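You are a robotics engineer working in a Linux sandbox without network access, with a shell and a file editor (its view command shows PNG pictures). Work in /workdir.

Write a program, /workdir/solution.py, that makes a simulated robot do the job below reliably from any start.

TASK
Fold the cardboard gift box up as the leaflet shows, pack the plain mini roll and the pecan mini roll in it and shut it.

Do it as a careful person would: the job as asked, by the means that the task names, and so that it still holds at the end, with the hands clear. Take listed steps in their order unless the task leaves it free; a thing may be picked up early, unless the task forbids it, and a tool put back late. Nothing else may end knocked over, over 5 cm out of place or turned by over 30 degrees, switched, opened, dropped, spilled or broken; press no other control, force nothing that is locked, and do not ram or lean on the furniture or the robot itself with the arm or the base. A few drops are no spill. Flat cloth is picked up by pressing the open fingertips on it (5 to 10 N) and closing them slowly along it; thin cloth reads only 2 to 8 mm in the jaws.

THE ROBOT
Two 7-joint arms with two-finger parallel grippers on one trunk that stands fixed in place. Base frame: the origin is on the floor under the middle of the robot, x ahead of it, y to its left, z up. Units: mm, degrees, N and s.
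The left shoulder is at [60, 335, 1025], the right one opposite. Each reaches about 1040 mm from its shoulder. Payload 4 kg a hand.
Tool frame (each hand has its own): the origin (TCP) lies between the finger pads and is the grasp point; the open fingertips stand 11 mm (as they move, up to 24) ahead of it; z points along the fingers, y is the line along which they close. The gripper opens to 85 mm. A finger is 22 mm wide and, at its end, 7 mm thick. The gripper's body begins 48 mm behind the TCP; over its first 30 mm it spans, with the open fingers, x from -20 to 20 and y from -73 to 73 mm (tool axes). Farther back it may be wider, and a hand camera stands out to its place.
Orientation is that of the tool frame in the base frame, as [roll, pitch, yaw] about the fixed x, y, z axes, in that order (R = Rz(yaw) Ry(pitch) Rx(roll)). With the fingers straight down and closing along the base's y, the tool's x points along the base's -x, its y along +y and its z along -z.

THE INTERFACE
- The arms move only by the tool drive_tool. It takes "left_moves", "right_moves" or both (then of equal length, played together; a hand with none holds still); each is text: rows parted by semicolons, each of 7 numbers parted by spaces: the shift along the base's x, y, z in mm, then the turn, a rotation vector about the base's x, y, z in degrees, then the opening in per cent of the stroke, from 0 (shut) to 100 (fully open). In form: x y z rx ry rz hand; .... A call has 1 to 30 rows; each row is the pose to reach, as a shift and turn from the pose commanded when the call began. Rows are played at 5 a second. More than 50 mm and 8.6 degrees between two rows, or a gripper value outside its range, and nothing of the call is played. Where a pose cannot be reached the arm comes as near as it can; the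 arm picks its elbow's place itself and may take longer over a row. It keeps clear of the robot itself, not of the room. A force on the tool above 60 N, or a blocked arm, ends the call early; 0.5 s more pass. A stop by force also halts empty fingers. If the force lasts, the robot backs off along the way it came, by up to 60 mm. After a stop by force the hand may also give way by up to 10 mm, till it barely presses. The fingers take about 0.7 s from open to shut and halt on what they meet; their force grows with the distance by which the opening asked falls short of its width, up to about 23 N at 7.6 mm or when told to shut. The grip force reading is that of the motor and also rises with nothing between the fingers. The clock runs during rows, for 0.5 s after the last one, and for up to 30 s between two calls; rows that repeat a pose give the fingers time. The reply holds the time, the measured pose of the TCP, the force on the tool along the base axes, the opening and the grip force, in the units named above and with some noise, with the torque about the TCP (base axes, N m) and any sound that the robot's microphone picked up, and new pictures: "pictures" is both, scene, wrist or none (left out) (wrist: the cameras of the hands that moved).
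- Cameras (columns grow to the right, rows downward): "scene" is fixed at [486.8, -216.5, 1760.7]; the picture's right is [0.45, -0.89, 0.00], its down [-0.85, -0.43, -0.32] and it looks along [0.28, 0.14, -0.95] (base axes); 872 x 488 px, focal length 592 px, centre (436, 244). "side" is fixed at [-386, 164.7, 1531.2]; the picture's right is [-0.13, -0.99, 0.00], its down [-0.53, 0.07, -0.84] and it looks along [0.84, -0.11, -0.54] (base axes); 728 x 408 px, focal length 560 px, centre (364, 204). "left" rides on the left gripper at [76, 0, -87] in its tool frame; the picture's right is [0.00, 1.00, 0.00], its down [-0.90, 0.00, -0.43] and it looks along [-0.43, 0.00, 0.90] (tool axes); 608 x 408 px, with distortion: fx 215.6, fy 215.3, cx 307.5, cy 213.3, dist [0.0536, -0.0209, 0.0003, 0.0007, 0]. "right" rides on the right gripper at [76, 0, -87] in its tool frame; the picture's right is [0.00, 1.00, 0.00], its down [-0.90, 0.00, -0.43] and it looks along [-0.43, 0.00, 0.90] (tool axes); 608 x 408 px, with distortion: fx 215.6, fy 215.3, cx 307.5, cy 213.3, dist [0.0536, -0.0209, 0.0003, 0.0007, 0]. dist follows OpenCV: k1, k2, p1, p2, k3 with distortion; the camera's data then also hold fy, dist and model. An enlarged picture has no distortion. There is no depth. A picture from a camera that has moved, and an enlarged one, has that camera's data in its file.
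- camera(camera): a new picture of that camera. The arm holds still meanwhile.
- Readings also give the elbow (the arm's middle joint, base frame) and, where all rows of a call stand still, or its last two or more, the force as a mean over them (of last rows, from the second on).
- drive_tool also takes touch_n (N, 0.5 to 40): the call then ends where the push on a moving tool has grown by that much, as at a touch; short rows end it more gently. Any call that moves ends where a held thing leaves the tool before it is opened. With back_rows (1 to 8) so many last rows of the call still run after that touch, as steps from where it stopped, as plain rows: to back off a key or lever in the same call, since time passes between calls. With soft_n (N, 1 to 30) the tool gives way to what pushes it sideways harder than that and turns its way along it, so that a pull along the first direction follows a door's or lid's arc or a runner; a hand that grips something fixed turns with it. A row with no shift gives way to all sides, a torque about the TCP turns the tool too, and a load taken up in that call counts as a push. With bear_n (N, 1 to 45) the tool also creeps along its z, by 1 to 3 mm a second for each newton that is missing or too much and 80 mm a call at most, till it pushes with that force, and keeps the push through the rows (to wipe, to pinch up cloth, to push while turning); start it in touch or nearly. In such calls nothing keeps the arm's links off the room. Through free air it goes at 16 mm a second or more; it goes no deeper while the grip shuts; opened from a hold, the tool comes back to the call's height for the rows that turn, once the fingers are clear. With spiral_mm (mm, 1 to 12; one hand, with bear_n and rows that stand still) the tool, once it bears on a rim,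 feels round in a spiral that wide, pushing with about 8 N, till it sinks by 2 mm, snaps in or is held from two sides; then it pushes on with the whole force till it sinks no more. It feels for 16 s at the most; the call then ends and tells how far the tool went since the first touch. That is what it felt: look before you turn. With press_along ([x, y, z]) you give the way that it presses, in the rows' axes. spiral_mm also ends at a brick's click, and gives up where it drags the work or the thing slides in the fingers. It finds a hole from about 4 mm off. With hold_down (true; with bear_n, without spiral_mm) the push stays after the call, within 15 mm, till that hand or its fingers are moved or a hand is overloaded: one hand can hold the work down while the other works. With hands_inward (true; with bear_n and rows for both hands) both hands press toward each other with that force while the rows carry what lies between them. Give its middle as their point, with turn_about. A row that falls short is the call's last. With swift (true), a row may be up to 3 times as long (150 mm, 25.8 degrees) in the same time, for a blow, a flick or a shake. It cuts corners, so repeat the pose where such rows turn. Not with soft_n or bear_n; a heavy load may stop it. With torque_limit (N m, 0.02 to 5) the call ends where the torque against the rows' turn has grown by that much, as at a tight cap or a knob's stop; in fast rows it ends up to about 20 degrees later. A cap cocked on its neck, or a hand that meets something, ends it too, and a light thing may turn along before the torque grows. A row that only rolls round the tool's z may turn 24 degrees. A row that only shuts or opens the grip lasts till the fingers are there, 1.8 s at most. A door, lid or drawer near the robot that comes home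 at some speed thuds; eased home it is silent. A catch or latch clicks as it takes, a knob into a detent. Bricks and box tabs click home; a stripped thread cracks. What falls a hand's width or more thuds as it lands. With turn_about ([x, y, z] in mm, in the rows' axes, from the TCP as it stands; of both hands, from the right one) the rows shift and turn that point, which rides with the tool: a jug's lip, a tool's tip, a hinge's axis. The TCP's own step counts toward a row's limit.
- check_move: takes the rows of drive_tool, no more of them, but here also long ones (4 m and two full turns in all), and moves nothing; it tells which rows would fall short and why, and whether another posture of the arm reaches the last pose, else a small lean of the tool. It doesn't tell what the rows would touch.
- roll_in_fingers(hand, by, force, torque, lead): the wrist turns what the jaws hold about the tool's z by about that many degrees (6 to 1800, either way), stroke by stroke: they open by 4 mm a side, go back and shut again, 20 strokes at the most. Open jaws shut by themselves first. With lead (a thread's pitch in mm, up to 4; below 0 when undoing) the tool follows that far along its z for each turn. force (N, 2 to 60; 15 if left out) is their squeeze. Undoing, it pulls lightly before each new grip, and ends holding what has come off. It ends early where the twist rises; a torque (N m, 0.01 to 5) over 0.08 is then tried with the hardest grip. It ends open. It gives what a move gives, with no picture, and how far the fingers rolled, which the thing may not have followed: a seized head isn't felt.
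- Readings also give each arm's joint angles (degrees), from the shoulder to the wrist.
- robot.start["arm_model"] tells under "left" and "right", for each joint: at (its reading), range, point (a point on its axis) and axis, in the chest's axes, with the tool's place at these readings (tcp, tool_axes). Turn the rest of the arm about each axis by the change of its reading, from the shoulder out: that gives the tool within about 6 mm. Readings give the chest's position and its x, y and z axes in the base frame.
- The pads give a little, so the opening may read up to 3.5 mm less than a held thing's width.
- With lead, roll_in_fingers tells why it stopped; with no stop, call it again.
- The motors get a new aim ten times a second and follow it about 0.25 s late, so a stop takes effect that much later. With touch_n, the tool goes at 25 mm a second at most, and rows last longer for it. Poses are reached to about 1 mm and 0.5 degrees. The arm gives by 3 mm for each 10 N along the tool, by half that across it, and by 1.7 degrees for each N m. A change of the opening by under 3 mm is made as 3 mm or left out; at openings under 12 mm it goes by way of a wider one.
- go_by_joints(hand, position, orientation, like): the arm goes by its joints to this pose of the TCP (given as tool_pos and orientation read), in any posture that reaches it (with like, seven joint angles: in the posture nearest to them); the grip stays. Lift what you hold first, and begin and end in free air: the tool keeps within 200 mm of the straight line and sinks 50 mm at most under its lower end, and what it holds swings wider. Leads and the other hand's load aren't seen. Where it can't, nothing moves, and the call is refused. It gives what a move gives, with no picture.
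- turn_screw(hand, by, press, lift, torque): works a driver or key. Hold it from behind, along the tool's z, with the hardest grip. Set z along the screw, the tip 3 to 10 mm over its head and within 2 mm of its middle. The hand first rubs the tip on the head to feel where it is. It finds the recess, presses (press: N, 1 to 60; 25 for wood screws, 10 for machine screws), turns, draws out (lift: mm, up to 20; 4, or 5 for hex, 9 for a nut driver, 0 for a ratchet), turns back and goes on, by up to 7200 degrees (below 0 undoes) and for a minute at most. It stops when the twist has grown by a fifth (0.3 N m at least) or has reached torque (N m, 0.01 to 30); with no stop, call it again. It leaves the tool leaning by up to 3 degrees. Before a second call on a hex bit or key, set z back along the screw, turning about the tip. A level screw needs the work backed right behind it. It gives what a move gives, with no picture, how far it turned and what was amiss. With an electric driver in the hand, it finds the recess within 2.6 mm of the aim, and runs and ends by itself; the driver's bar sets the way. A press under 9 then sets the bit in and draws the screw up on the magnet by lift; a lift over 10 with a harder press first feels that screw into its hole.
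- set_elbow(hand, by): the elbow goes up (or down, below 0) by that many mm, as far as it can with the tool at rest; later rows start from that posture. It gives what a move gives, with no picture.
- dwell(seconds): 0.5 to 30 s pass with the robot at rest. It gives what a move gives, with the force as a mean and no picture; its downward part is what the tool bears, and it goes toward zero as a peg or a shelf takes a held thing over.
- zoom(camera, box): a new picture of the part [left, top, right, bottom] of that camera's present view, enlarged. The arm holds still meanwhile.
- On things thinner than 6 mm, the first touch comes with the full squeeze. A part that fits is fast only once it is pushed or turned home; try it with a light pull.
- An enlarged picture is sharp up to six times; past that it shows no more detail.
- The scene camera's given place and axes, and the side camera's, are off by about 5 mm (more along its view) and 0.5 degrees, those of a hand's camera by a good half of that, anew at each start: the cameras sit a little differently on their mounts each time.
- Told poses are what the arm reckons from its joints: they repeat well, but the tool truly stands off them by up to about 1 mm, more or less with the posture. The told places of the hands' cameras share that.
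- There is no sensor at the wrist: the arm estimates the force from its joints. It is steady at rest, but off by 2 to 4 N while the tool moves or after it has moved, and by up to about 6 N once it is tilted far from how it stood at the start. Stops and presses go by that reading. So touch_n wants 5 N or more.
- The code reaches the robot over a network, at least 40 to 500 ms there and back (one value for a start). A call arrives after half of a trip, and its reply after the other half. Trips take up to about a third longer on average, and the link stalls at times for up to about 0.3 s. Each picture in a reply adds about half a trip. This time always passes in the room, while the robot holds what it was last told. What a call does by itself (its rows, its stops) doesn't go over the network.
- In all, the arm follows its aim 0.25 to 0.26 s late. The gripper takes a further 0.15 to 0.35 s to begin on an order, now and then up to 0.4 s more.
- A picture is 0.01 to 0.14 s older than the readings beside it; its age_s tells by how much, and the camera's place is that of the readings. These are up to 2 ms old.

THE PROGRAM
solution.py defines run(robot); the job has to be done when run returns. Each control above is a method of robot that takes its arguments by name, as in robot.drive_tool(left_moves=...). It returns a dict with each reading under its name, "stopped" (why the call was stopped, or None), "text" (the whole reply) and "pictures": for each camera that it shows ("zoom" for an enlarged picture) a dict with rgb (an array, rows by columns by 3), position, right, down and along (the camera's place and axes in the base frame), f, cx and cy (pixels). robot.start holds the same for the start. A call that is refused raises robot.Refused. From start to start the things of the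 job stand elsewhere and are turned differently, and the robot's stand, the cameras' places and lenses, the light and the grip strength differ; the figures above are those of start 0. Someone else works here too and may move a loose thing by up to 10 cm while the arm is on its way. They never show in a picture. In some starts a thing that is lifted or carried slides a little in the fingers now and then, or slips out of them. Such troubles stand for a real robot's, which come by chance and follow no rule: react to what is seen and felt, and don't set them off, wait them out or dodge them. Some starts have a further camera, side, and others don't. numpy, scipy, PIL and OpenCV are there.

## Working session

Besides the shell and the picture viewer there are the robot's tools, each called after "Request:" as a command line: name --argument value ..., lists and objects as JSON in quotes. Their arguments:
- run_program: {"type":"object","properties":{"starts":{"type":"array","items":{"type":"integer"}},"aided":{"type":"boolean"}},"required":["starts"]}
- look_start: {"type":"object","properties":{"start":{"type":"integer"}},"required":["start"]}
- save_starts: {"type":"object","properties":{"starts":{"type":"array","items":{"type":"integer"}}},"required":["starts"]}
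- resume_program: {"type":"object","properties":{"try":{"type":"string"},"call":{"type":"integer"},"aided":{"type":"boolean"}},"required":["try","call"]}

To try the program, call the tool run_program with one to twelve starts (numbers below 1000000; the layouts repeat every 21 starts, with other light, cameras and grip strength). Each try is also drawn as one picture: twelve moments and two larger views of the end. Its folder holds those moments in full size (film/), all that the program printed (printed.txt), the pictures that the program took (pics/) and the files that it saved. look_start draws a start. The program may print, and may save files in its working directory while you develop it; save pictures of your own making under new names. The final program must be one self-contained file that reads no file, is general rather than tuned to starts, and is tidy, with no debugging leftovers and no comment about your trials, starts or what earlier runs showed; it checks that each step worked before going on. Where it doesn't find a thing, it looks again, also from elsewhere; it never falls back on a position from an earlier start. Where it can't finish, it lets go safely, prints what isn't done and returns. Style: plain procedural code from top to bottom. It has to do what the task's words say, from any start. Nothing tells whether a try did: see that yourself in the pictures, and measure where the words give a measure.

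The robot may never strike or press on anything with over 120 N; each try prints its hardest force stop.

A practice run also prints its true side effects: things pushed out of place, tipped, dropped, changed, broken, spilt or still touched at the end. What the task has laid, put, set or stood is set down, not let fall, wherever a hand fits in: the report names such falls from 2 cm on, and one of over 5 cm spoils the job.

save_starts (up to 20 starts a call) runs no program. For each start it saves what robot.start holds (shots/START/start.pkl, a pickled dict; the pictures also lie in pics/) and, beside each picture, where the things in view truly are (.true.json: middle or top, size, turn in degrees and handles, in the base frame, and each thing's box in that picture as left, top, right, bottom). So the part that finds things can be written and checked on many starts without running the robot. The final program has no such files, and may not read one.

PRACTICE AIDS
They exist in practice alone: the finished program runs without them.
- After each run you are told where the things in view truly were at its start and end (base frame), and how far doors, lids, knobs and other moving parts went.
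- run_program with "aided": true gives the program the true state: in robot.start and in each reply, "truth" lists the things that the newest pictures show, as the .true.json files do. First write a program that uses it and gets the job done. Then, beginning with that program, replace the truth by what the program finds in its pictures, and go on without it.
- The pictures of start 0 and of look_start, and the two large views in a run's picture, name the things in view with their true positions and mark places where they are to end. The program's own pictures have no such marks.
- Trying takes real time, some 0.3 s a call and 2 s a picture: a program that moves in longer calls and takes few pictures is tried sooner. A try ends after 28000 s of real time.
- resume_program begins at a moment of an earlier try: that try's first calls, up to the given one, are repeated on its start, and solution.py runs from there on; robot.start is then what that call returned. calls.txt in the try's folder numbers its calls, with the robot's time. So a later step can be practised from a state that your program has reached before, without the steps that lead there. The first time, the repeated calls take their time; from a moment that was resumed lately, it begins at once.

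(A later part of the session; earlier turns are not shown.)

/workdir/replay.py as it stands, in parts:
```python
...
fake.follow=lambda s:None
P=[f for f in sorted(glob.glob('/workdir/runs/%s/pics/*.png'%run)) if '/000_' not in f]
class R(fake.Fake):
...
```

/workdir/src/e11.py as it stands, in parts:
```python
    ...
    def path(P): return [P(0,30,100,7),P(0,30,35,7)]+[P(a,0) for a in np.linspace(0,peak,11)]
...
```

Request:
run_program --starts '[126,127,128,138,139,140,141,142,143,144,145,146]'

```text
start 126: the program ran to its end; ended at 1421 s after 766 calls; force stops 0; side effects: none; picture: runs/100_start126/film.png
truly, at the start (base frame, mm): cardboard gift box middle [561.0, 26.0, 741.0], turned 12.0 degrees; plain mini roll middle [990.0, -88.0, 767.0], turned -110.0 degrees; cardboard gift box inside top [560.0, 28.0, 743.0], turned 12.0 degrees; pecan mini roll middle [934.0, -237.0, 767.0], turned -110.0 degrees; cardboard gift box back wall middle [543.0, 111.0, 741.0], turned to -0.0 degrees (shut 90.0, open 0.0); cardboard gift box lid middle [527.0, 190.0, 741.0], turned to -0.0 degrees (shut 90.0, open 0.0); cardboard gift box left lid wing middle [431.0, 173.0, 741.0], turned to 0.0 degrees (shut 90.0, open 0.0); cardboard gift box left back ear middle [437.0, 88.0, 741.0], turned to 0.0 degrees (shut 90.0, open 0.0); cardboard gift box right lid wing middle [622.0, 213.0, 741.0], turned to 0.0 degrees (shut 90.0, open 0.0); cardboard gift box lid flap middle [512.0, 265.0, 741.0], turned to 0.0 degrees (shut 90.0, open 0.0); cardboard gift box right back ear middle [650.0, 132.0, 741.0], turned to 0.0 degrees (shut 90.0, open 0.0); cardboard gift box left side middle [454.0, 4.0, 741.0], turned to 0.0 degrees (shut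 90.0, open 0.0); cardboard gift box right side middle [667.0, 48.0, 741.0], turned to 0.0 degrees (shut 90.0, open 0.0); cardboard gift box left front ear middle [472.0, -81.0, 741.0], turned to -0.0 degrees (shut 90.0, open 0.0); cardboard gift box inner wall middle [589.0, -112.0, 741.0], turned to -0.0 degrees (shut 90.0, open 0.0); cardboard gift box front wall middle [578.0, -58.0, 741.0], turned to -0.0 degrees (shut 90.0, open 0.0)
truly, at the end (base frame, mm): cardboard gift box middle [550.0, 73.0, 741.0], turned 150.0 degrees; plain mini roll middle [533.0, 42.0, 762.0], turned -29.0 degrees; cardboard gift box inside top [549.0, 71.0, 743.0], turned 150.0 degrees; pecan mini roll middle [557.0, 89.0, 762.0], turned -30.0 degrees
truly, parts that move: cardboard gift box back wall turns from 90 (shut) to 0 (open) degrees: -0 at the start, -0.8 to 88.9 on the way, 88.5 at the end; cardboard gift box lid turns from 90 (shut) to 0 (open) degrees: -0 at the start, -0.4 to 94.7 on the way, 94.7 at the end; cardboard gift box left lid wing turns from 90 (shut) to 0 (open) degrees: 0 at the start, 0 to 169.3 on the way, 98.8 at the end; cardboard gift box left back ear turns from 90 (shut) to 0 (open) degrees: 0 at the start, -28.9 to 150.2 on the way, 89.6 at the end; cardboard gift box right lid wing turns from 90 (shut) to 0 (open) degrees: 0 at the start, 0 to 169 on the way, 98.6 at the end; cardboard gift box lid flap turns from 90 (shut) to 0 (open) degrees: 0 at the start, -1.5 to 107.4 on the way, 85 at the end; cardboard gift box right back ear turns from 90 (shut) to 0 (open) degrees: 0 at the start, -22.1 to 150.2 on the way, 89.5 at the end; cardboard gift box left side turns from 90 (shut) to 0 (open) degrees: 0 at the start, 0 to 147.1 on the way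, 89.7 at the end

start 127: the program ran to its end; ended at 1477 s after 693 calls; force stops 0; side effects: gx plain broken; picture: runs/100_start127/film.png
truly, at the start (base frame, mm): cardboard gift box middle [534.0, -49.0, 741.0], turned 59.0 degrees; plain mini roll middle [730.0, -224.0, 767.0], turned -64.0 degrees; cardboard gift box inside top [533.0, -48.0, 743.0], turned 59.0 degrees; pecan mini roll middle [800.0, -367.0, 767.0], turned -64.0 degrees; cardboard gift box right lid wing middle [438.0, 122.0, 741.0], turned to 0.0 degrees (shut 90.0, open 0.0); cardboard gift box right back ear middle [516.0, 88.0, 741.0], turned to 0.0 degrees (shut 90.0, open 0.0); cardboard gift box lid middle [390.0, 37.0, 741.0], turned to -0.0 degrees (shut 90.0, open 0.0); cardboard gift box back wall middle [460.0, -5.0, 741.0], turned to -0.0 degrees (shut 90.0, open 0.0); cardboard gift box lid flap middle [324.0, 76.0, 741.0], turned to 0.0 degrees (shut 90.0, open 0.0); cardboard gift box right side middle [590.0, 45.0, 741.0], turned to 0.0 degrees (shut 90.0, open 0.0); cardboard gift box left lid wing middle [338.0, -45.0, 741.0], turned to 0.0 degrees (shut 90.0, open 0.0); cardboard gift box left back ear middle [405.0, -98.0, 741.0], turned to 0.0 degrees (shut 90.0, open 0.0); cardboard gift box left front ear middle [554.0, -187.0, 741.0], turned to -0.0 degrees (shut 90.0, open 0.0); cardboard gift box left side middle [478.0, -142.0, 741.0], turned to 0.0 degrees (shut 90.0, open 0.0); leaflet middle [689.0, 239.0, 873.0], turned -62.0 degrees; cardboard gift box right front ear middle [665.0, 0.0, 741.0], turned to -0.0 degrees (shut 90.0, open 0.0)
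truly, at the end (base frame, mm): cardboard gift box middle [551.0, -49.0, 741.0], turned 137.0 degrees; plain mini roll middle [520.0, -69.0, 761.0], turned -43.0 degrees; cardboard gift box inside top [550.0, -50.0, 743.0], turned 137.0 degrees; pecan mini roll middle [564.0, -36.0, 762.0], turned -43.0 degrees
truly, parts that move: cardboard gift box right lid wing turns from 90 (shut) to 0 (open) degrees: 0 at the start, 0 to 169.8 on the way, 99.4 at the end; cardboard gift box right back ear turns from 90 (shut) to 0 (open) degrees: 0 at the start, -26.8 to 150 on the way, 89.4 at the end; cardboard gift box lid turns from 90 (shut) to 0 (open) degrees: -0 at the start, -0.2 to 94.9 on the way, 94.9 at the end; cardboard gift box back wall turns from 90 (shut) to 0 (open) degrees: -0 at the start, -0.9 to 89.3 on the way, 87.6 at the end; cardboard gift box lid flap turns from 90 (shut) to 0 (open) degrees: 0 at the start, -1.9 to 108.2 on the way, 84.8 at the end; cardboard gift box right side turns from 90 (shut) to 0 (open) degrees: 0 at the start, 0 to 145.9 on the way, 89.7 at the end; cardboard gift box left lid wing turns from 90 (shut) to 0 (open) degrees: 0 at the start, 0 to 172 on the way, 101.3 at the end; cardboard gift box left back ear turns from 90 (shut) to 0 (open) degrees: 0 at the start, -36.9 to 150.1 on the way, 89.4 at the end

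start 128: the program ran to its end; ended at 1439 s after 779 calls; force stops 0; side effects: none; picture: runs/100_start128/film.png
truly, at the start (base frame, mm): cardboard gift box middle [637.0, 270.0, 741.0], turned 52.0 degrees; plain mini roll middle [801.0, -49.0, 767.0], turned -21.0 degrees; cardboard gift box inside top [636.0, 272.0, 743.0], turned 52.0 degrees; pecan mini roll middle [950.0, -106.0, 767.0], turned -21.0 degrees; cardboard gift box left back ear middle [503.0, 238.0, 741.0], turned to 0.0 degrees (shut 90.0, open 0.0); cardboard gift box left lid wing middle [443.0, 298.0, 741.0], turned to 0.0 degrees (shut 90.0, open 0.0); cardboard gift box back wall middle [569.0, 323.0, 741.0], turned to -0.0 degrees (shut 90.0, open 0.0); cardboard gift box left side middle [570.0, 185.0, 741.0], turned to 0.0 degrees (shut 90.0, open 0.0); cardboard gift box lid middle [505.0, 373.0, 741.0], turned to -0.0 degrees (shut 90.0, open 0.0); cardboard gift box lid flap middle [445.0, 420.0, 741.0], turned to 0.0 degrees (shut 90.0, open 0.0); cardboard gift box left front ear middle [639.0, 131.0, 741.0], turned to -0.0 degrees (shut 90.0, open 0.0); cardboard gift box right lid wing middle [563.0, 452.0, 741.0], turned to 0.0 degrees (shut 90.0, open 0.0); cardboard gift box right back ear middle [636.0, 409.0, 741.0], turned to 0.0 degrees (shut 90.0, open 0.0); cardboard gift box front wall middle [705.0, 217.0, 741.0], turned to -0.0 degrees (shut 90.0, open 0.0); cardboard gift box right side middle [704.0, 356.0, 741.0], turned to 0.0 degrees (shut 90.0, open 0.0); cardboard gift box wall top middle [727.0, 200.0, 741.0], turned to -0.0 degrees (shut 90.0, open 0.0)
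truly, at the end (base frame, mm): cardboard gift box middle [598.0, 128.0, 741.0], turned 44.0 degrees; plain mini roll middle [573.0, 154.0, 762.0], turned -136.0 degrees; cardboard gift box inside top [597.0, 129.0, 743.0], turned 44.0 degrees; pecan mini roll middle [611.0, 116.0, 762.0], turned -136.0 degrees
truly, parts that move: cardboard gift box left back ear turns from 90 (shut) to 0 (open) degrees: 0 at the start, -26.1 to 150.5 on the way, 89.4 at the end; cardboard gift box left lid wing turns from 90 (shut) to 0 (open) degrees: 0 at the start, 0 to 170 on the way, 98.5 at the end; cardboard gift box back wall turns from 90 (shut) to 0 (open) degrees: -0 at the start, -1.3 to 87.6 on the way, 87.6 at the end; cardboard gift box left side turns from 90 (shut) to 0 (open) degrees: 0 at the start, 0 to 145.6 on the way, 89.7 at the end; cardboard gift box lid turns from 90 (shut) to 0 (open) degrees: -0 at the start, -0.7 to 94.7 on the way, 94.6 at the end; cardboard gift box lid flap turns from 90 (shut) to 0 (open) degrees: 0 at the start, -1.5 to 105.2 on the way, 85 at the end; cardboard gift box left front ear turns from 90 (shut) to 0 (open) degrees: -0 at the start, -26.1 to 150 on the way, 89.6 at the end; cardboard gift box right lid wing turns from 90 (shut) to 0 (open) degrees: 0 at the start, 0 to 169.9 on the way, 99.2 at the end

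start 138: the program ran to its end; ended at 1450 s after 762 calls; force stops 0; side effects: none; picture: runs/100_start138/film.png
truly, at the start (base frame, mm): cardboard gift box middle [559.0, 88.0, 741.0], turned 93.0 degrees; plain mini roll middle [928.0, -89.0, 767.0], turned -153.0 degrees; cardboard gift box inside top [557.0, 87.0, 743.0], turned 93.0 degrees; pecan mini roll middle [785.0, -162.0, 767.0], turned -153.0 degrees; cardboard gift box right back ear middle [468.0, 191.0, 741.0], turned to 0.0 degrees (shut 90.0, open 0.0); cardboard gift box right lid wing middle [384.0, 176.0, 741.0], turned to 0.0 degrees (shut 90.0, open 0.0); cardboard gift box back wall middle [473.0, 83.0, 741.0], turned to -0.0 degrees (shut 90.0, open 0.0); cardboard gift box lid middle [392.0, 79.0, 741.0], turned to -0.0 degrees (shut 90.0, open 0.0); cardboard gift box right side middle [553.0, 196.0, 741.0], turned to 0.0 degrees (shut 90.0, open 0.0); cardboard gift box lid flap middle [316.0, 75.0, 741.0], turned to 0.0 degrees (shut 90.0, open 0.0); cardboard gift box left back ear middle [479.0, -25.0, 741.0], turned to 0.0 degrees (shut 90.0, open 0.0); cardboard gift box left side middle [565.0, -21.0, 741.0], turned to 0.0 degrees (shut 90.0, open 0.0); cardboard gift box left lid wing middle [394.0, -19.0, 741.0], turned to 0.0 degrees (shut 90.0, open 0.0); cardboard gift box right front ear middle [641.0, 201.0, 741.0], turned to -0.0 degrees (shut 90.0, open 0.0); cardboard gift box front wall middle [645.0, 92.0, 741.0], turned to -0.0 degrees (shut 90.0, open 0.0); cardboard gift box left front ear middle [652.0, -16.0, 741.0], turned to -0.0 degrees (shut 90.0, open 0.0)
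truly, at the end (base frame, mm): cardboard gift box middle [450.0, 26.0, 741.0], turned -44.0 degrees; plain mini roll middle [472.0, 54.0, 762.0], turned -44.0 degrees; cardboard gift box inside top [451.0, 27.0, 743.0], turned -44.0 degrees; pecan mini roll middle [437.0, 12.0, 762.0], turned 136.0 degrees
truly, parts that move: cardboard gift box right back ear turns from 90 (shut) to 0 (open) degrees: 0 at the start, -29.6 to 149.9 on the way, 89.4 at the end; cardboard gift box right lid wing turns from 90 (shut) to 0 (open) degrees: 0 at the start, 0 to 172 on the way, 101.1 at the end; cardboard gift box back wall turns from 90 (shut) to 0 (open) degrees: -0 at the start, -1 to 87.6 on the way, 87.6 at the end; cardboard gift box lid turns from 90 (shut) to 0 (open) degrees: -0 at the start, -0.6 to 95.1 on the way, 95 at the end; cardboard gift box right side turns from 90 (shut) to 0 (open) degrees: 0 at the start, 0 to 147.2 on the way, 89.8 at the end; cardboard gift box lid flap turns from 90 (shut) to 0 (open) degrees: 0 at the start, -1.5 to 108 on the way, 84.6 at the end; cardboard gift box left back ear turns from 90 (shut) to 0 (open) degrees: 0 at the start, -27.9 to 150 on the way, 89.4 at the end; cardboard gift box left side turns from 90 (shut) to 0 (open) degrees: 0 at the start, 0 to 146.2 on the way, 89.8 at the end

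start 139: the program ran to its end; ended at 1728 s after 935 calls; force stops 0; side effects: none; picture: runs/100_start139/film.png
truly, at the start (base frame, mm): cardboard gift box middle [612.0, 59.0, 741.0], turned 29.0 degrees; plain mini roll middle [839.0, -164.0, 767.0], turned 30.0 degrees; cardboard gift box inside top [611.0, 60.0, 743.0], turned 29.0 degrees; pecan mini roll middle [977.0, -83.0, 767.0], turned 30.0 degrees; cardboard gift box lid middle [531.0, 205.0, 741.0], turned to -0.0 degrees (shut 90.0, open 0.0); cardboard gift box back wall middle [570.0, 134.0, 741.0], turned to -0.0 degrees (shut 90.0, open 0.0); cardboard gift box left lid wing middle [444.0, 161.0, 741.0], turned to 0.0 degrees (shut 90.0, open 0.0); cardboard gift box left back ear middle [475.0, 82.0, 741.0], turned to 0.0 degrees (shut 90.0, open 0.0); cardboard gift box lid flap middle [494.0, 272.0, 741.0], turned to 0.0 degrees (shut 90.0, open 0.0); cardboard gift box right lid wing middle [615.0, 255.0, 741.0], turned to 0.0 degrees (shut 90.0, open 0.0); cardboard gift box right back ear middle [665.0, 186.0, 741.0], turned to 0.0 degrees (shut 90.0, open 0.0); cardboard gift box left side middle [516.0, 6.0, 741.0], turned to 0.0 degrees (shut 90.0, open 0.0); cardboard gift box left front ear middle [559.0, -70.0, 741.0], turned to -0.0 degrees (shut 90.0, open 0.0); cardboard gift box right side middle [707.0, 111.0, 741.0], turned to 0.0 degrees (shut 90.0, open 0.0); cardboard gift box front wall middle [653.0, -17.0, 741.0], turned to -0.0 degrees (shut 90.0, open 0.0); cardboard gift box inner wall middle [680.0, -65.0, 741.0], turned to -0.0 degrees (shut 90.0, open 0.0)
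truly, at the end (base frame, mm): cardboard gift box middle [575.0, 74.0, 741.0], turned 90.0 degrees; plain mini roll middle [539.0, 77.0, 762.0], turned -90.0 degrees; cardboard gift box inside top [573.0, 74.0, 743.0], turned 90.0 degrees; pecan mini roll middle [593.0, 76.0, 762.0], turned -90.0 degrees
truly, parts that move: cardboard gift box lid turns from 90 (shut) to 0 (open) degrees: -0 at the start, -0.3 to 78.4 on the way, 34 at the end; cardboard gift box back wall turns from 90 (shut) to 0 (open) degrees: -0 at the start, -1.3 to 87.2 on the way, 38.4 at the end; cardboard gift box left lid wing turns from 90 (shut) to 0 (open) degrees: 0 at the start, 0 to 170.2 on the way, 98.7 at the end; cardboard gift box left back ear turns from 90 (shut) to 0 (open) degrees: 0 at the start, -29.4 to 150 on the way, 86.8 at the end; cardboard gift box lid flap turns from 90 (shut) to 0 (open) degrees: 0 at the start, -1.3 to 102.4 on the way, 53.1 at the end; cardboard gift box right lid wing turns from 90 (shut) to 0 (open) degrees: 0 at the start, 0 to 168.8 on the way, 96.9 at the end; cardboard gift box right back ear turns from 90 (shut) to 0 (open) degrees: 0 at the start, -23.6 to 149.4 on the way, 86.2 at the end; cardboard gift box left side turns from 90 (shut) to 0 (open) degrees: 0 at the start, 0 to 147.2 on the way, 89.9 at the end
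Could not shut the lid: the lid does not go home.
Could not shut the lid: the lid does not go home.
Could not shut the lid: the carton is folded otherwise than it seemed.
Could not fold in the right wing: there is no place where the hands can do this.
Could not fold in the right wing: there is no place where the hands can do this.
Could not fold in the right wing: there is no place where the hands can do this.
Giving up: the hands cannot fold in the right wing. Not done: fold in the right wing; fold in the flap; shut the lid.

start 140: the program ran to its end; ended at 1420 s after 733 calls; force stops 0; side effects: none; picture: runs/100_start140/film.png
truly, at the start (base frame, mm): cardboard gift box middle [439.0, -251.0, 741.0], turned 38.0 degrees; plain mini roll middle [355.0, -571.0, 767.0], turned -65.0 degrees; cardboard gift box inside top [438.0, -250.0, 743.0], turned 38.0 degrees; pecan mini roll middle [423.0, -716.0, 767.0], turned -65.0 degrees; cardboard gift box right lid wing middle [413.0, -57.0, 741.0], turned to 0.0 degrees (shut 90.0, open 0.0); cardboard gift box lid flap middle [290.0, -58.0, 741.0], turned to 0.0 degrees (shut 90.0, open 0.0); cardboard gift box lid middle [337.0, -119.0, 741.0], turned to -0.0 degrees (shut 90.0, open 0.0); cardboard gift box right back ear middle [473.0, -117.0, 741.0], turned to 0.0 degrees (shut 90.0, open 0.0); cardboard gift box back wall middle [386.0, -183.0, 741.0], turned to -0.0 degrees (shut 90.0, open 0.0); cardboard gift box left lid wing middle [258.0, -176.0, 741.0], turned to 0.0 degrees (shut 90.0, open 0.0); narrow serving board middle [390.0, -644.0, 744.0], turned -155.0 degrees; cardboard gift box right side middle [525.0, -185.0, 741.0], turned to 0.0 degrees (shut 90.0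, open 0.0); cardboard gift box left back ear middle [301.0, -250.0, 741.0], turned to 0.0 degrees (shut 90.0, open 0.0); cardboard gift box left side middle [353.0, -318.0, 741.0], turned to 0.0 degrees (shut 90.0, open 0.0); cardboard gift box right front ear middle [578.0, -255.0, 741.0], turned to -0.0 degrees (shut 90.0, open 0.0); cardboard gift box front wall middle [492.0, -320.0, 741.0], turned to -0.0 degrees (shut 90.0, open 0.0)
truly, at the end (base frame, mm): cardboard gift box middle [555.0, -80.0, 741.0], turned 138.0 degrees; plain mini roll middle [531.0, -106.0, 762.0], turned -42.0 degrees; cardboard gift box inside top [554.0, -81.0, 743.0], turned 138.0 degrees; pecan mini roll middle [566.0, -65.0, 762.0], turned -43.0 degrees; narrow serving board middle [391.0, -643.0, 744.0], turned -155.0 degrees
truly, parts that move: cardboard gift box right lid wing turns from 90 (shut) to 0 (open) degrees: 0 at the start, 0 to 170.9 on the way, 100 at the end; cardboard gift box lid flap turns from 90 (shut) to 0 (open) degrees: 0 at the start, -1.8 to 106.8 on the way, 84.6 at the end; cardboard gift box lid turns from 90 (shut) to 0 (open) degrees: -0 at the start, -0.3 to 95.2 on the way, 95.2 at the end; cardboard gift box right back ear turns from 90 (shut) to 0 (open) degrees: 0 at the start, -27.9 to 149.6 on the way, 89.4 at the end; cardboard gift box back wall turns from 90 (shut) to 0 (open) degrees: -0 at the start, -1 to 90.5 on the way, 87.9 at the end; cardboard gift box left lid wing turns from 90 (shut) to 0 (open) degrees: 0 at the start, 0 to 170.5 on the way, 99.8 at the end; cardboard gift box right side turns from 90 (shut) to 0 (open) degrees: 0 at the start, 0 to 146.4 on the way, 89.7 at the end; cardboard gift box left back ear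 turns from 90 (shut) to 0 (open) degrees: 0 at the start, -44.2 to 149.9 on the way, 89.5 at the end

start 141: the program ran to its end; ended at 1314 s after 698 calls; force stops 0; side effects: none; picture: runs/100_start141/film.png
truly, at the start (base frame, mm): cardboard gift box middle [645.0, 218.0, 741.0], turned -157.0 degrees; plain mini roll middle [690.0, -137.0, 767.0], turned -33.0 degrees; cardboard gift box inside top [646.0, 217.0, 743.0], turned -157.0 degrees; pecan mini roll middle [824.0, -225.0, 767.0], turned -33.0 degrees; cardboard gift box right front ear middle [511.0, 256.0, 741.0], turned to -0.0 degrees (shut 90.0, open 0.0); cardboard gift box right side middle [545.0, 176.0, 741.0], turned to 0.0 degrees (shut 90.0, open 0.0); cardboard gift box right back ear middle [579.0, 97.0, 741.0], turned to 0.0 degrees (shut 90.0, open 0.0); cardboard gift box front wall middle [612.0, 298.0, 741.0], turned to -0.0 degrees (shut 90.0, open 0.0); cardboard gift box wall top middle [601.0, 323.0, 741.0], turned to -0.0 degrees (shut 90.0, open 0.0); cardboard gift box inner wall middle [590.0, 349.0, 741.0], turned to -0.0 degrees (shut 90.0, open 0.0); cardboard gift box back wall middle [679.0, 139.0, 741.0], turned to -0.0 degrees (shut 90.0, open 0.0); cardboard gift box right lid wing middle [622.0, 24.0, 741.0], turned to 0.0 degrees (shut 90.0, open 0.0); cardboard gift box left front ear middle [711.0, 341.0, 741.0], turned to -0.0 degrees (shut 90.0, open 0.0); cardboard gift box left side middle [745.0, 261.0, 741.0], turned to 0.0 degrees (shut 90.0, open 0.0); narrow serving board middle [757.0, -181.0, 744.0], turned -123.0 degrees; cardboard gift box lid middle [711.0, 64.0, 741.0], turned to -0.0 degrees (shut 90.0, open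 0.0)
truly, at the end (base frame, mm): cardboard gift box middle [595.0, 49.0, 741.0], turned 107.0 degrees; plain mini roll middle [560.0, 38.0, 762.0], turned -73.0 degrees; cardboard gift box inside top [593.0, 48.0, 743.0], turned 107.0 degrees; pecan mini roll middle [612.0, 54.0, 762.0], turned -73.0 degrees
truly, parts that move: cardboard gift box right front ear turns from 90 (shut) to 0 (open) degrees: -0 at the start, -29.2 to 149.7 on the way, 89.6 at the end; cardboard gift box right side turns from 90 (shut) to 0 (open) degrees: 0 at the start, 0 to 147.1 on the way, 89.8 at the end; cardboard gift box right back ear turns from 90 (shut) to 0 (open) degrees: 0 at the start, -29.1 to 150.7 on the way, 89.4 at the end; cardboard gift box front wall turns from 90 (shut) to 0 (open) degrees: -0 at the start, -0.1 to 90.5 on the way, 89.4 at the end; cardboard gift box wall top turns from 90 (shut) to 0 (open) degrees: -0 at the start, -0.5 to 95 on the way, 93 at the end; cardboard gift box inner wall turns from 90 (shut) to 0 (open) degrees: -0 at the start, -1 to 125.5 on the way, 86.1 at the end; cardboard gift box back wall turns from 90 (shut) to 0 (open) degrees: -0 at the start, -0.9 to 88.1 on the way, 87.6 at the end; cardboard gift box right lid wing turns from 90 (shut) to 0 (open) degrees: 0 at the start, 0 to 166.7 on the way, 96.8 at the end

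start 142: the program ran to its end; ended at 1575 s after 827 calls; force stops 0; side effects: none; picture: runs/100_start142/film.png
truly, at the start (base frame, mm): cardboard gift box middle [578.0, 219.0, 741.0], turned -132.0 degrees; plain mini roll middle [978.0, -135.0, 767.0], turned 85.0 degrees; cardboard gift box inside top [579.0, 218.0, 743.0], turned -132.0 degrees; pecan mini roll middle [992.0, 24.0, 767.0], turned 85.0 degrees; cardboard gift box front wall middle [514.0, 277.0, 741.0], turned to -0.0 degrees (shut 90.0, open 0.0); cardboard gift box wall top middle [493.0, 295.0, 741.0], turned to -0.0 degrees (shut 90.0, open 0.0); cardboard gift box left front ear middle [586.0, 358.0, 741.0], turned to -0.0 degrees (shut 90.0, open 0.0); cardboard gift box left side middle [651.0, 299.0, 741.0], turned to 0.0 degrees (shut 90.0, open 0.0); cardboard gift box inner wall middle [473.0, 314.0, 741.0], turned to -0.0 degrees (shut 90.0, open 0.0); cardboard gift box back wall middle [642.0, 161.0, 741.0], turned to -0.0 degrees (shut 90.0, open 0.0); cardboard gift box right front ear middle [440.0, 197.0, 741.0], turned to -0.0 degrees (shut 90.0, open 0.0); cardboard gift box right side middle [505.0, 138.0, 741.0], turned to 0.0 degrees (shut 90.0, open 0.0); cardboard gift box left back ear middle [714.0, 242.0, 741.0], turned to 0.0 degrees (shut 90.0, open 0.0); leaflet middle [808.0, 366.0, 873.0], turned -43.0 degrees; cardboard gift box right back ear middle [569.0, 81.0, 741.0], turned to 0.0 degrees (shut 90.0, open 0.0); cardboard gift box lid middle [702.0, 107.0, 741.0], turned to -0.0 degrees (shut 90.0, open 0.0)
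truly, at the end (base frame, mm): cardboard gift box middle [450.0, 201.0, 741.0], turned -44.0 degrees; plain mini roll middle [480.0, 222.0, 762.0], turned 136.0 degrees; cardboard gift box inside top [452.0, 202.0, 743.0], turned -44.0 degrees; pecan mini roll middle [438.0, 188.0, 762.0], turned 136.0 degrees; cardboard gift box left back ear middle [451.0, 283.0, 766.0], turned to 89.4 degrees (shut 90.0, open 0.0); cardboard gift box left lid wing middle [399.0, 258.0, 770.0], turned to 100.2 degrees (shut 90.0, open 0.0); cardboard gift box left side middle [390.0, 260.0, 766.0], turned to 89.7 degrees (shut 90.0, open 0.0)
truly, parts that move: cardboard gift box front wall turns from 90 (shut) to 0 (open) degrees: -0 at the start, -0.7 to 90.6 on the way, 89.4 at the end; cardboard gift box wall top turns from 90 (shut) to 0 (open) degrees: -0 at the start, -0.4 to 94.1 on the way, 92.4 at the end; cardboard gift box left front ear turns from 90 (shut) to 0 (open) degrees: -0 at the start, -27.9 to 150.1 on the way, 89.6 at the end; cardboard gift box left side turns from 90 (shut) to 0 (open) degrees: 0 at the start, 0 to 146.8 on the way, 89.7 at the end; cardboard gift box inner wall turns from 90 (shut) to 0 (open) degrees: -0 at the start, -0.3 to 126.4 on the way, 86.8 at the end; cardboard gift box back wall turns from 90 (shut) to 0 (open) degrees: -0 at the start, -0.9 to 89.1 on the way, 87.8 at the end; cardboard gift box right front ear turns from 90 (shut) to 0 (open) degrees: -0 at the start, -27.9 to 150 on the way, 89.6 at the end; cardboard gift box right side turns from 90 (shut) to 0 (open) degrees: 0 at the start, 0 to 146.7 on the way, 89.7 at the end

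start 143: the program ran to its end; ended at 1530 s after 826 calls; force stops 0; side effects: none; picture: runs/100_start143/film.png
truly, at the start (base frame, mm): cardboard gift box middle [582.0, 95.0, 741.0], turned 69.0 degrees; plain mini roll middle [844.0, -72.0, 767.0], turned -60.0 degrees; cardboard gift box inside top [580.0, 95.0, 743.0], turned 69.0 degrees; pecan mini roll middle [923.0, -211.0, 767.0], turned -60.0 degrees; cardboard gift box right back ear middle [541.0, 227.0, 741.0], turned to 0.0 degrees (shut 90.0, open 0.0); cardboard gift box back wall middle [501.0, 126.0, 741.0], turned to -0.0 degrees (shut 90.0, open 0.0); cardboard gift box right lid wing middle [458.0, 247.0, 741.0], turned to 0.0 degrees (shut 90.0, open 0.0); cardboard gift box lid middle [426.0, 155.0, 741.0], turned to -0.0 degrees (shut 90.0, open 0.0); cardboard gift box right side middle [621.0, 196.0, 741.0], turned to 0.0 degrees (shut 90.0, open 0.0); cardboard gift box lid flap middle [354.0, 183.0, 741.0], turned to 0.0 degrees (shut 90.0, open 0.0); cardboard gift box left back ear middle [462.0, 25.0, 741.0], turned to 0.0 degrees (shut 90.0, open 0.0); cardboard gift box left lid wing middle [388.0, 65.0, 741.0], turned to 0.0 degrees (shut 90.0, open 0.0); cardboard gift box right front ear middle [702.0, 164.0, 741.0], turned to -0.0 degrees (shut 90.0, open 0.0); cardboard gift box front wall middle [662.0, 63.0, 741.0], turned to -0.0 degrees (shut 90.0, open 0.0); cardboard gift box left side middle [542.0, -7.0, 741.0], turned to 0.0 degrees (shut 90.0, open 0.0); cardboard gift box wall top middle [688.0, 53.0, 741.0], turned to -0.0 degrees (shut 90.0, open 0.0)
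truly, at the end (base frame, mm): cardboard gift box middle [549.0, 76.0, 741.0], turned 151.0 degrees; plain mini roll middle [533.0, 43.0, 762.0], turned -29.0 degrees; cardboard gift box inside top [548.0, 74.0, 743.0], turned 151.0 degrees; pecan mini roll middle [556.0, 93.0, 762.0], turned 151.0 degrees
truly, parts that move: cardboard gift box right back ear turns from 90 (shut) to 0 (open) degrees: 0 at the start, -27.9 to 149.9 on the way, 89.4 at the end; cardboard gift box back wall turns from 90 (shut) to 0 (open) degrees: -0 at the start, -1.2 to 88.1 on the way, 87.6 at the end; cardboard gift box right lid wing turns from 90 (shut) to 0 (open) degrees: 0 at the start, 0 to 172 on the way, 100.7 at the end; cardboard gift box lid turns from 90 (shut) to 0 (open) degrees: -0 at the start, -0.3 to 94.8 on the way, 94.8 at the end; cardboard gift box right side turns from 90 (shut) to 0 (open) degrees: 0 at the start, 0 to 146.3 on the way, 89.7 at the end; cardboard gift box lid flap turns from 90 (shut) to 0 (open) degrees: 0 at the start, -1.6 to 102 on the way, 84.9 at the end; cardboard gift box left back ear turns from 90 (shut) to 0 (open) degrees: 0 at the start, -30.5 to 149.9 on the way, 89.4 at the end; cardboard gift box left lid wing turns from 90 (shut) to 0 (open) degrees: 0 at the start, 0 to 169.4 on the way, 98.9 at the end

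start 144: the program ran to its end; ended at 1458 s after 678 calls; force stops 0; side effects: none; picture: runs/100_start144/film.png
truly, at the start (base frame, mm): cardboard gift box middle [488.0, 153.0, 741.0], turned 58.0 degrees; plain mini roll middle [778.0, 49.0, 767.0], turned -111.0 degrees; cardboard gift box inside top [487.0, 154.0, 743.0], turned 58.0 degrees; pecan mini roll middle [721.0, -100.0, 767.0], turned -111.0 degrees; cardboard gift box right back ear middle [474.0, 291.0, 741.0], turned to 0.0 degrees (shut 90.0, open 0.0); cardboard gift box right side middle [546.0, 245.0, 741.0], turned to 0.0 degrees (shut 90.0, open 0.0); cardboard gift box back wall middle [415.0, 199.0, 741.0], turned to -0.0 degrees (shut 90.0, open 0.0); cardboard gift box right lid wing middle [396.0, 326.0, 741.0], turned to 0.0 degrees (shut 90.0, open 0.0); cardboard gift box lid middle [347.0, 243.0, 741.0], turned to -0.0 degrees (shut 90.0, open 0.0); cardboard gift box right front ear middle [620.0, 198.0, 741.0], turned to -0.0 degrees (shut 90.0, open 0.0); cardboard gift box front wall middle [561.0, 107.0, 741.0], turned to -0.0 degrees (shut 90.0, open 0.0); cardboard gift box left front ear middle [504.0, 15.0, 741.0], turned to -0.0 degrees (shut 90.0, open 0.0); cardboard gift box wall top middle [584.0, 92.0, 741.0], turned to -0.0 degrees (shut 90.0, open 0.0); cardboard gift box left back ear middle [358.0, 107.0, 741.0], turned to 0.0 degrees (shut 90.0, open 0.0); cardboard gift box left side middle [430.0, 61.0, 741.0], turned to 0.0 degrees (shut 90.0, open 0.0); cardboard gift box lid flap middle [282.0, 284.0, 741.0], turned to 0.0 degrees (shut 90.0, open 0.0)
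truly, at the end (base frame, mm): cardboard gift box middle [471.0, 225.0, 741.0], turned -43.0 degrees; plain mini roll middle [495.0, 252.0, 762.0], turned 137.0 degrees; cardboard gift box inside top [472.0, 226.0, 743.0], turned -43.0 degrees; pecan mini roll middle [456.0, 214.0, 762.0], turned -42.0 degrees; cardboard gift box left back ear middle [469.0, 307.0, 766.0], turned to 89.4 degrees (shut 90.0, open 0.0); cardboard gift box left lid wing middle [419.0, 280.0, 771.0], turned to 100.8 degrees (shut 90.0, open 0.0); cardboard gift box left side middle [409.0, 282.0, 766.0], turned to 89.7 degrees (shut 90.0, open 0.0)
truly, parts that move: cardboard gift box right back ear turns from 90 (shut) to 0 (open) degrees: 0 at the start, -32.7 to 150.3 on the way, 89.4 at the end; cardboard gift box right side turns from 90 (shut) to 0 (open) degrees: 0 at the start, 0 to 148 on the way, 89.7 at the end; cardboard gift box back wall turns from 90 (shut) to 0 (open) degrees: -0 at the start, -1.5 to 87.6 on the way, 87.6 at the end; cardboard gift box right lid wing turns from 90 (shut) to 0 (open) degrees: 0 at the start, 0 to 171.9 on the way, 101.1 at the end; cardboard gift box lid turns from 90 (shut) to 0 (open) degrees: -0 at the start, -0.7 to 94.7 on the way, 94.6 at the end; cardboard gift box right front ear turns from 90 (shut) to 0 (open) degrees: -0 at the start, -32.8 to 149.7 on the way, 89.6 at the end; cardboard gift box front wall turns from 90 (shut) to 0 (open) degrees: -0 at the start, -1.6 to 90.6 on the way, 89.4 at the end; cardboard gift box left front ear turns from 90 (shut) to 0 (open) degrees: -0 at the start, -28.7 to 150.2 on the way, 89.6 at the end

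start 145: the program ran to its end; ended at 1414 s after 777 calls; force stops 0; side effects: gx plain broken; picture: runs/100_start145/film.png
truly, at the start (base frame, mm): cardboard gift box middle [697.0, 270.0, 741.0], turned 47.0 degrees; plain mini roll middle [659.0, -273.0, 767.0], turned 98.0 degrees; cardboard gift box inside top [695.0, 271.0, 743.0], turned 47.0 degrees; pecan mini roll middle [636.0, -115.0, 767.0], turned 98.0 degrees; cardboard gift box left back ear middle [560.0, 248.0, 741.0], turned to 0.0 degrees (shut 90.0, open 0.0); cardboard gift box left lid wing middle [505.0, 313.0, 741.0], turned to 0.0 degrees (shut 90.0, open 0.0); cardboard gift box back wall middle [633.0, 328.0, 741.0], turned to -0.0 degrees (shut 90.0, open 0.0); cardboard gift box lid middle [573.0, 383.0, 741.0], turned to -0.0 degrees (shut 90.0, open 0.0); cardboard gift box left side middle [623.0, 190.0, 741.0], turned to 0.0 degrees (shut 90.0, open 0.0); cardboard gift box lid flap middle [517.0, 435.0, 741.0], turned to -0.0 degrees (shut 90.0, open 0.0); cardboard gift box right lid wing middle [637.0, 457.0, 741.0], turned to 0.0 degrees (shut 90.0, open 0.0); cardboard gift box right back ear middle [707.0, 408.0, 741.0], turned to 0.0 degrees (shut 90.0, open 0.0); cardboard gift box left front ear middle [688.0, 131.0, 741.0], turned to 0.0 degrees (shut 90.0, open 0.0); cardboard gift box front wall middle [760.0, 212.0, 741.0], turned to -0.0 degrees (shut 90.0, open 0.0); cardboard gift box right side middle [770.0, 350.0, 741.0], turned to -0.0 degrees (shut 90.0, open 0.0); cardboard gift box wall top middle [781.0, 193.0, 741.0], turned to -0.0 degrees (shut 90.0, open 0.0)
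truly, at the end (base frame, mm): cardboard gift box middle [673.0, 148.0, 741.0], turned 44.0 degrees; plain mini roll middle [648.0, 174.0, 761.0], turned 43.0 degrees; cardboard gift box inside top [671.0, 149.0, 743.0], turned 44.0 degrees; pecan mini roll middle [684.0, 134.0, 762.0], turned -135.0 degrees; cardboard gift box back wall middle [629.0, 193.0, 766.0], turned to 87.6 degrees (shut 90.0, open 0.0); cardboard gift box right back ear middle [673.0, 229.0, 766.0], turned to 89.4 degrees (shut 90.0, open 0.0); cardboard gift box left back ear middle [591.0, 150.0, 766.0], turned to 89.4 degrees (shut 90.0, open 0.0); narrow serving board middle [652.0, -202.0, 744.0], turned 8.0 degrees; cardboard gift box lid middle [668.0, 153.0, 788.0], turned to 95.1 degrees (shut 90.0, open 0.0)
truly, parts that move: cardboard gift box left back ear turns from 90 (shut) to 0 (open) degrees: 0 at the start, -26.7 to 150.1 on the way, 89.4 at the end; cardboard gift box left lid wing turns from 90 (shut) to 0 (open) degrees: 0 at the start, 0 to 167.9 on the way, 97.3 at the end; cardboard gift box back wall turns from 90 (shut) to 0 (open) degrees: -0 at the start, -0.8 to 87.6 on the way, 87.6 at the end; cardboard gift box lid turns from 90 (shut) to 0 (open) degrees: -0 at the start, -0.4 to 95.1 on the way, 95.1 at the end; cardboard gift box left side turns from 90 (shut) to 0 (open) degrees: 0 at the start, 0 to 145.9 on the way, 89.7 at the end; cardboard gift box lid flap turns from 90 (shut) to 0 (open) degrees: -0 at the start, -2.4 to 104.9 on the way, 84.5 at the end; cardboard gift box right lid wing turns from 90 (shut) to 0 (open) degrees: 0 at the start, 0 to 172 on the way, 100.1 at the end; cardboard gift box right back ear turns from 90 (shut) to 0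 (open) degrees: 0 at the start, -27.9 to 150.2 on the way, 89.4 at the end

start 146: the program ran to its end; ended at 1559 s after 727 calls; force stops 0; side effects: none; picture: runs/100_start146/film.png
truly, at the start (base frame, mm): cardboard gift box middle [571.0, 162.0, 741.0], turned 12.0 degrees; plain mini roll middle [707.0, -185.0, 767.0], turned 16.0 degrees; cardboard gift box inside top [571.0, 164.0, 743.0], turned 12.0 degrees; pecan mini roll middle [861.0, -141.0, 767.0], turned 16.0 degrees; cardboard gift box left back ear middle [447.0, 223.0, 741.0], turned to 0.0 degrees (shut 90.0, open 0.0); cardboard gift box back wall middle [553.0, 247.0, 741.0], turned to -0.0 degrees (shut 90.0, open 0.0); cardboard gift box left side middle [465.0, 140.0, 741.0], turned to -0.0 degrees (shut 90.0, open 0.0); cardboard gift box left lid wing middle [440.0, 308.0, 741.0], turned to 0.0 degrees (shut 90.0, open 0.0); cardboard gift box lid middle [536.0, 326.0, 741.0], turned to -0.0 degrees (shut 90.0, open 0.0); cardboard gift box inner wall middle [601.0, 24.0, 741.0], turned to -0.0 degrees (shut 90.0, open 0.0); cardboard gift box left front ear middle [483.0, 54.0, 741.0], turned to -0.0 degrees (shut 90.0, open 0.0); cardboard gift box wall top middle [595.0, 51.0, 741.0], turned to -0.0 degrees (shut 90.0, open 0.0); cardboard gift box right back ear middle [659.0, 269.0, 741.0], turned to 0.0 degrees (shut 90.0, open 0.0); cardboard gift box lid flap middle [520.0, 401.0, 741.0], turned to 0.0 degrees (shut 90.0, open 0.0); cardboard gift box front wall middle [589.0, 78.0, 741.0], turned to -0.0 degrees (shut 90.0, open 0.0); cardboard gift box right lid wing middle [631.0, 349.0, 741.0], turned to 0.0 degrees (shut 90.0, open 0.0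)
truly, at the end (base frame, mm): cardboard gift box middle [576.0, 48.0, 741.0], turned 151.0 degrees; plain mini roll middle [560.0, 16.0, 762.0], turned 151.0 degrees; cardboard gift box inside top [575.0, 47.0, 743.0], turned 151.0 degrees; pecan mini roll middle [585.0, 64.0, 762.0], turned -29.0 degrees; cardboard gift box right front ear middle [556.0, 126.0, 766.0], turned to 89.6 degrees (shut 90.0, open 0.0); cardboard gift box right side middle [502.0, 89.0, 766.0], turned to 89.7 degrees (shut 90.0, open 0.0); cardboard gift box right lid wing middle [506.0, 81.0, 770.0], turned to 99.4 degrees (shut 90.0, open 0.0); cardboard gift box wall top middle [604.0, 100.0, 790.0], turned to 92.8 degrees (shut 90.0, open 0.0)
truly, parts that move: cardboard gift box left back ear turns from 90 (shut) to 0 (open) degrees: 0 at the start, -35.5 to 150.1 on the way, 89.5 at the end; cardboard gift box back wall turns from 90 (shut) to 0 (open) degrees: -0 at the start, -1 to 88.7 on the way, 88.5 at the end; cardboard gift box left side turns from 90 (shut) to 0 (open) degrees: -0 at the start, -0 to 148.6 on the way, 89.7 at the end; cardboard gift box left lid wing turns from 90 (shut) to 0 (open) degrees: 0 at the start, 0 to 168.5 on the way, 98.6 at the end; cardboard gift box lid turns from 90 (shut) to 0 (open) degrees: -0 at the start, -0.5 to 94.6 on the way, 94.6 at the end; cardboard gift box inner wall turns from 90 (shut) to 0 (open) degrees: -0 at the start, -1 to 125.1 on the way, 86.3 at the end; cardboard gift box left front ear turns from 90 (shut) to 0 (open) degrees: -0 at the start, -35.5 to 150.5 on the way, 89.6 at the end; cardboard gift box wall top turns from 90 (shut) to 0 (open) degrees: -0 at the start, -0.5 to 95 on the way, 92.8 at the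 end
```

```bash
cd /workdir; for s in 127 145 139; do ls runs/100_start$s | tr '\n' ' '; ls runs/100_start$s/pics | wc -l;  cat runs/100_start$s/printed.txt; done; ls runs/100_start127/pics | tail -40 | tr '\n' ' '; sed -n 560,575p runs/100_start127/calls.txt | cut -c1-250
```

```text
calls.txt film film.png pics printed.txt solution.py 256
calls.txt film film.png pics printed.txt solution.py 324
calls.txt film film.png pics printed.txt solution.py 348
Could not shut the lid: the lid does not go home.
Could not shut the lid: the lid does not go home.
Could not shut the lid: the carton is folded otherwise than it seemed.
Could not fold in the right wing: there is no place where the hands can do this.
Could not fold in the right wing: there is no place where the hands can do this.
Could not fold in the right wing: there is no place where the hands can do this.
Giving up: the hands cannot fold in the right wing. Not done: fold in the right wing; fold in the flap; shut the lid.
615_right.json 615_right.png 616_scene.json 616_scene.png 617_right.json 617_right.png 629_scene.json 629_scene.png 633_right.json 633_right.png 637_scene.json 637_scene.png 640_right.json 640_right.png 644_right.json 644_right.png 650_right.json 650_right.png 659_right.json 659_right.png 660_scene.json 660_scene.png 661_right.json 661_right.png 673_scene.json 673_scene.png 677_right.json 677_right.png 683_left.json 683_left.png 684_scene.json 684_scene.png 691_right.json 691_right.png 692_scene.json 692_scene.png 722_scene.json 722_scene.png 726_right.json 726_right.png 560 1232.7 s drive_tool
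561 1233.0 s camera
562 1237.9 s drive_tool
563 1239.4 s set_elbow
564 1240.8 s drive_tool
565 1241.1 s camera
566 1242.5 s drive_tool
567 1244.3 s drive_tool
568 1245.8 s drive_tool
569 1247.0 s drive_tool
570 1253.0 s drive_tool
571 1253.3 s camera
572 1254.9 s drive_tool
573 1256.3 s dwell
574 1257.7 s dwell
575 1259.1 s dwell
```

View /workdir/runs/100_start127/film.png

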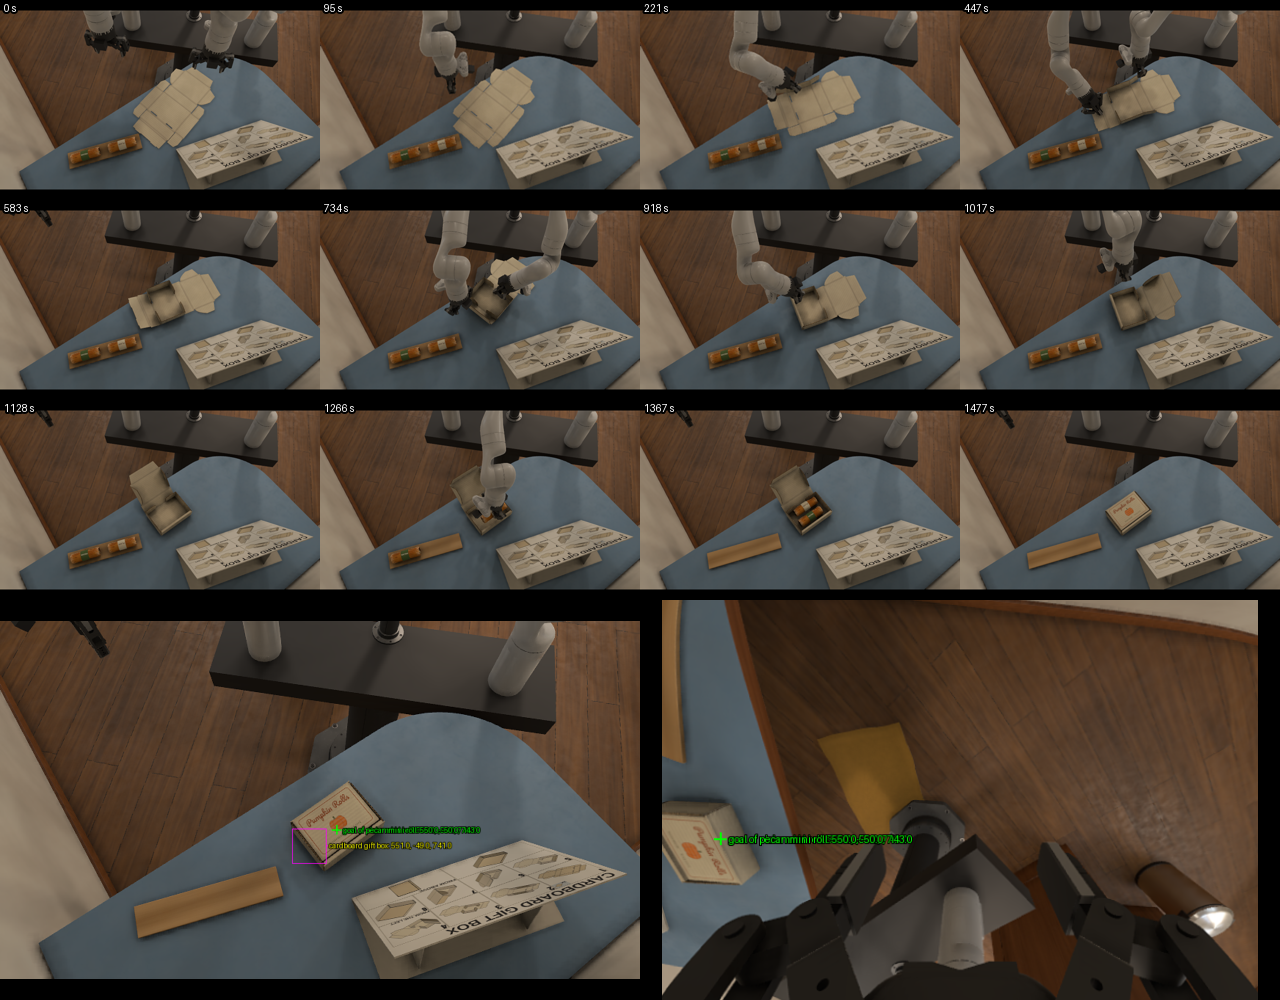

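```bash
cd /workdir && cat > mont.py <<'E'
"""mont.py RUN first last [cols] [crop]: montage of hand pictures"""
import sys,glob,os,cv2,numpy as np
run,a,b=sys.argv[1],int(sys.argv[2]),int(sys.argv[3]); cols=int(sys.argv[4]) if len(sys.argv)>4 else 4
ims=[]
for f in sorted(glob.glob('/workdir/runs/%s/pics/*.png'%run)):
    n=os.path.basename(f)
    if a<=int(n.split('_')[0])<=b and ('left' in n or 'right' in n):
        im=cv2.imread(f)[40:340,120:490].copy(); cv2.putText(im,n,(4,16),0,.55,(0,255,255),1); ims.append(im)
while len(ims)%cols: ims.append(0*ims[0])
cv2.imwrite(sys.argv[5] if len(sys.argv)>5 else '/tmp/m.png',np.vstack([np.hstack(ims[k:k+cols]) for k in range(0,len(ims),cols)]))
E
python mont.py 100_start127 585 692 4 /tmp/m1.png; ls runs/100_start145/pics | grep png | tail -48 | tr '\n' ' '
```

```text
563_scene.png 565_left.png 568_left.png 569_scene.png 578_scene.png 582_left.png 586_left.png 587_scene.png 596_right.png 597_scene.png 619_scene.png 622_left.png 625_left.png 626_scene.png 635_scene.png 638_left.png 643_right.png 644_scene.png 650_left.png 651_scene.png 664_scene.png 667_left.png 670_scene.png 672_right.png 675_right.png 681_right.png 689_right.png 695_right.png 702_right.png 703_scene.png 704_right.png 716_scene.png 719_left.png 722_scene.png 724_right.png 728_left.png 734_left.png 743_left.png 744_scene.png 745_left.png 756_scene.png 759_left.png 765_right.png 766_scene.png 774_left.png 775_scene.png 804_scene.png 806_left.png 
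```

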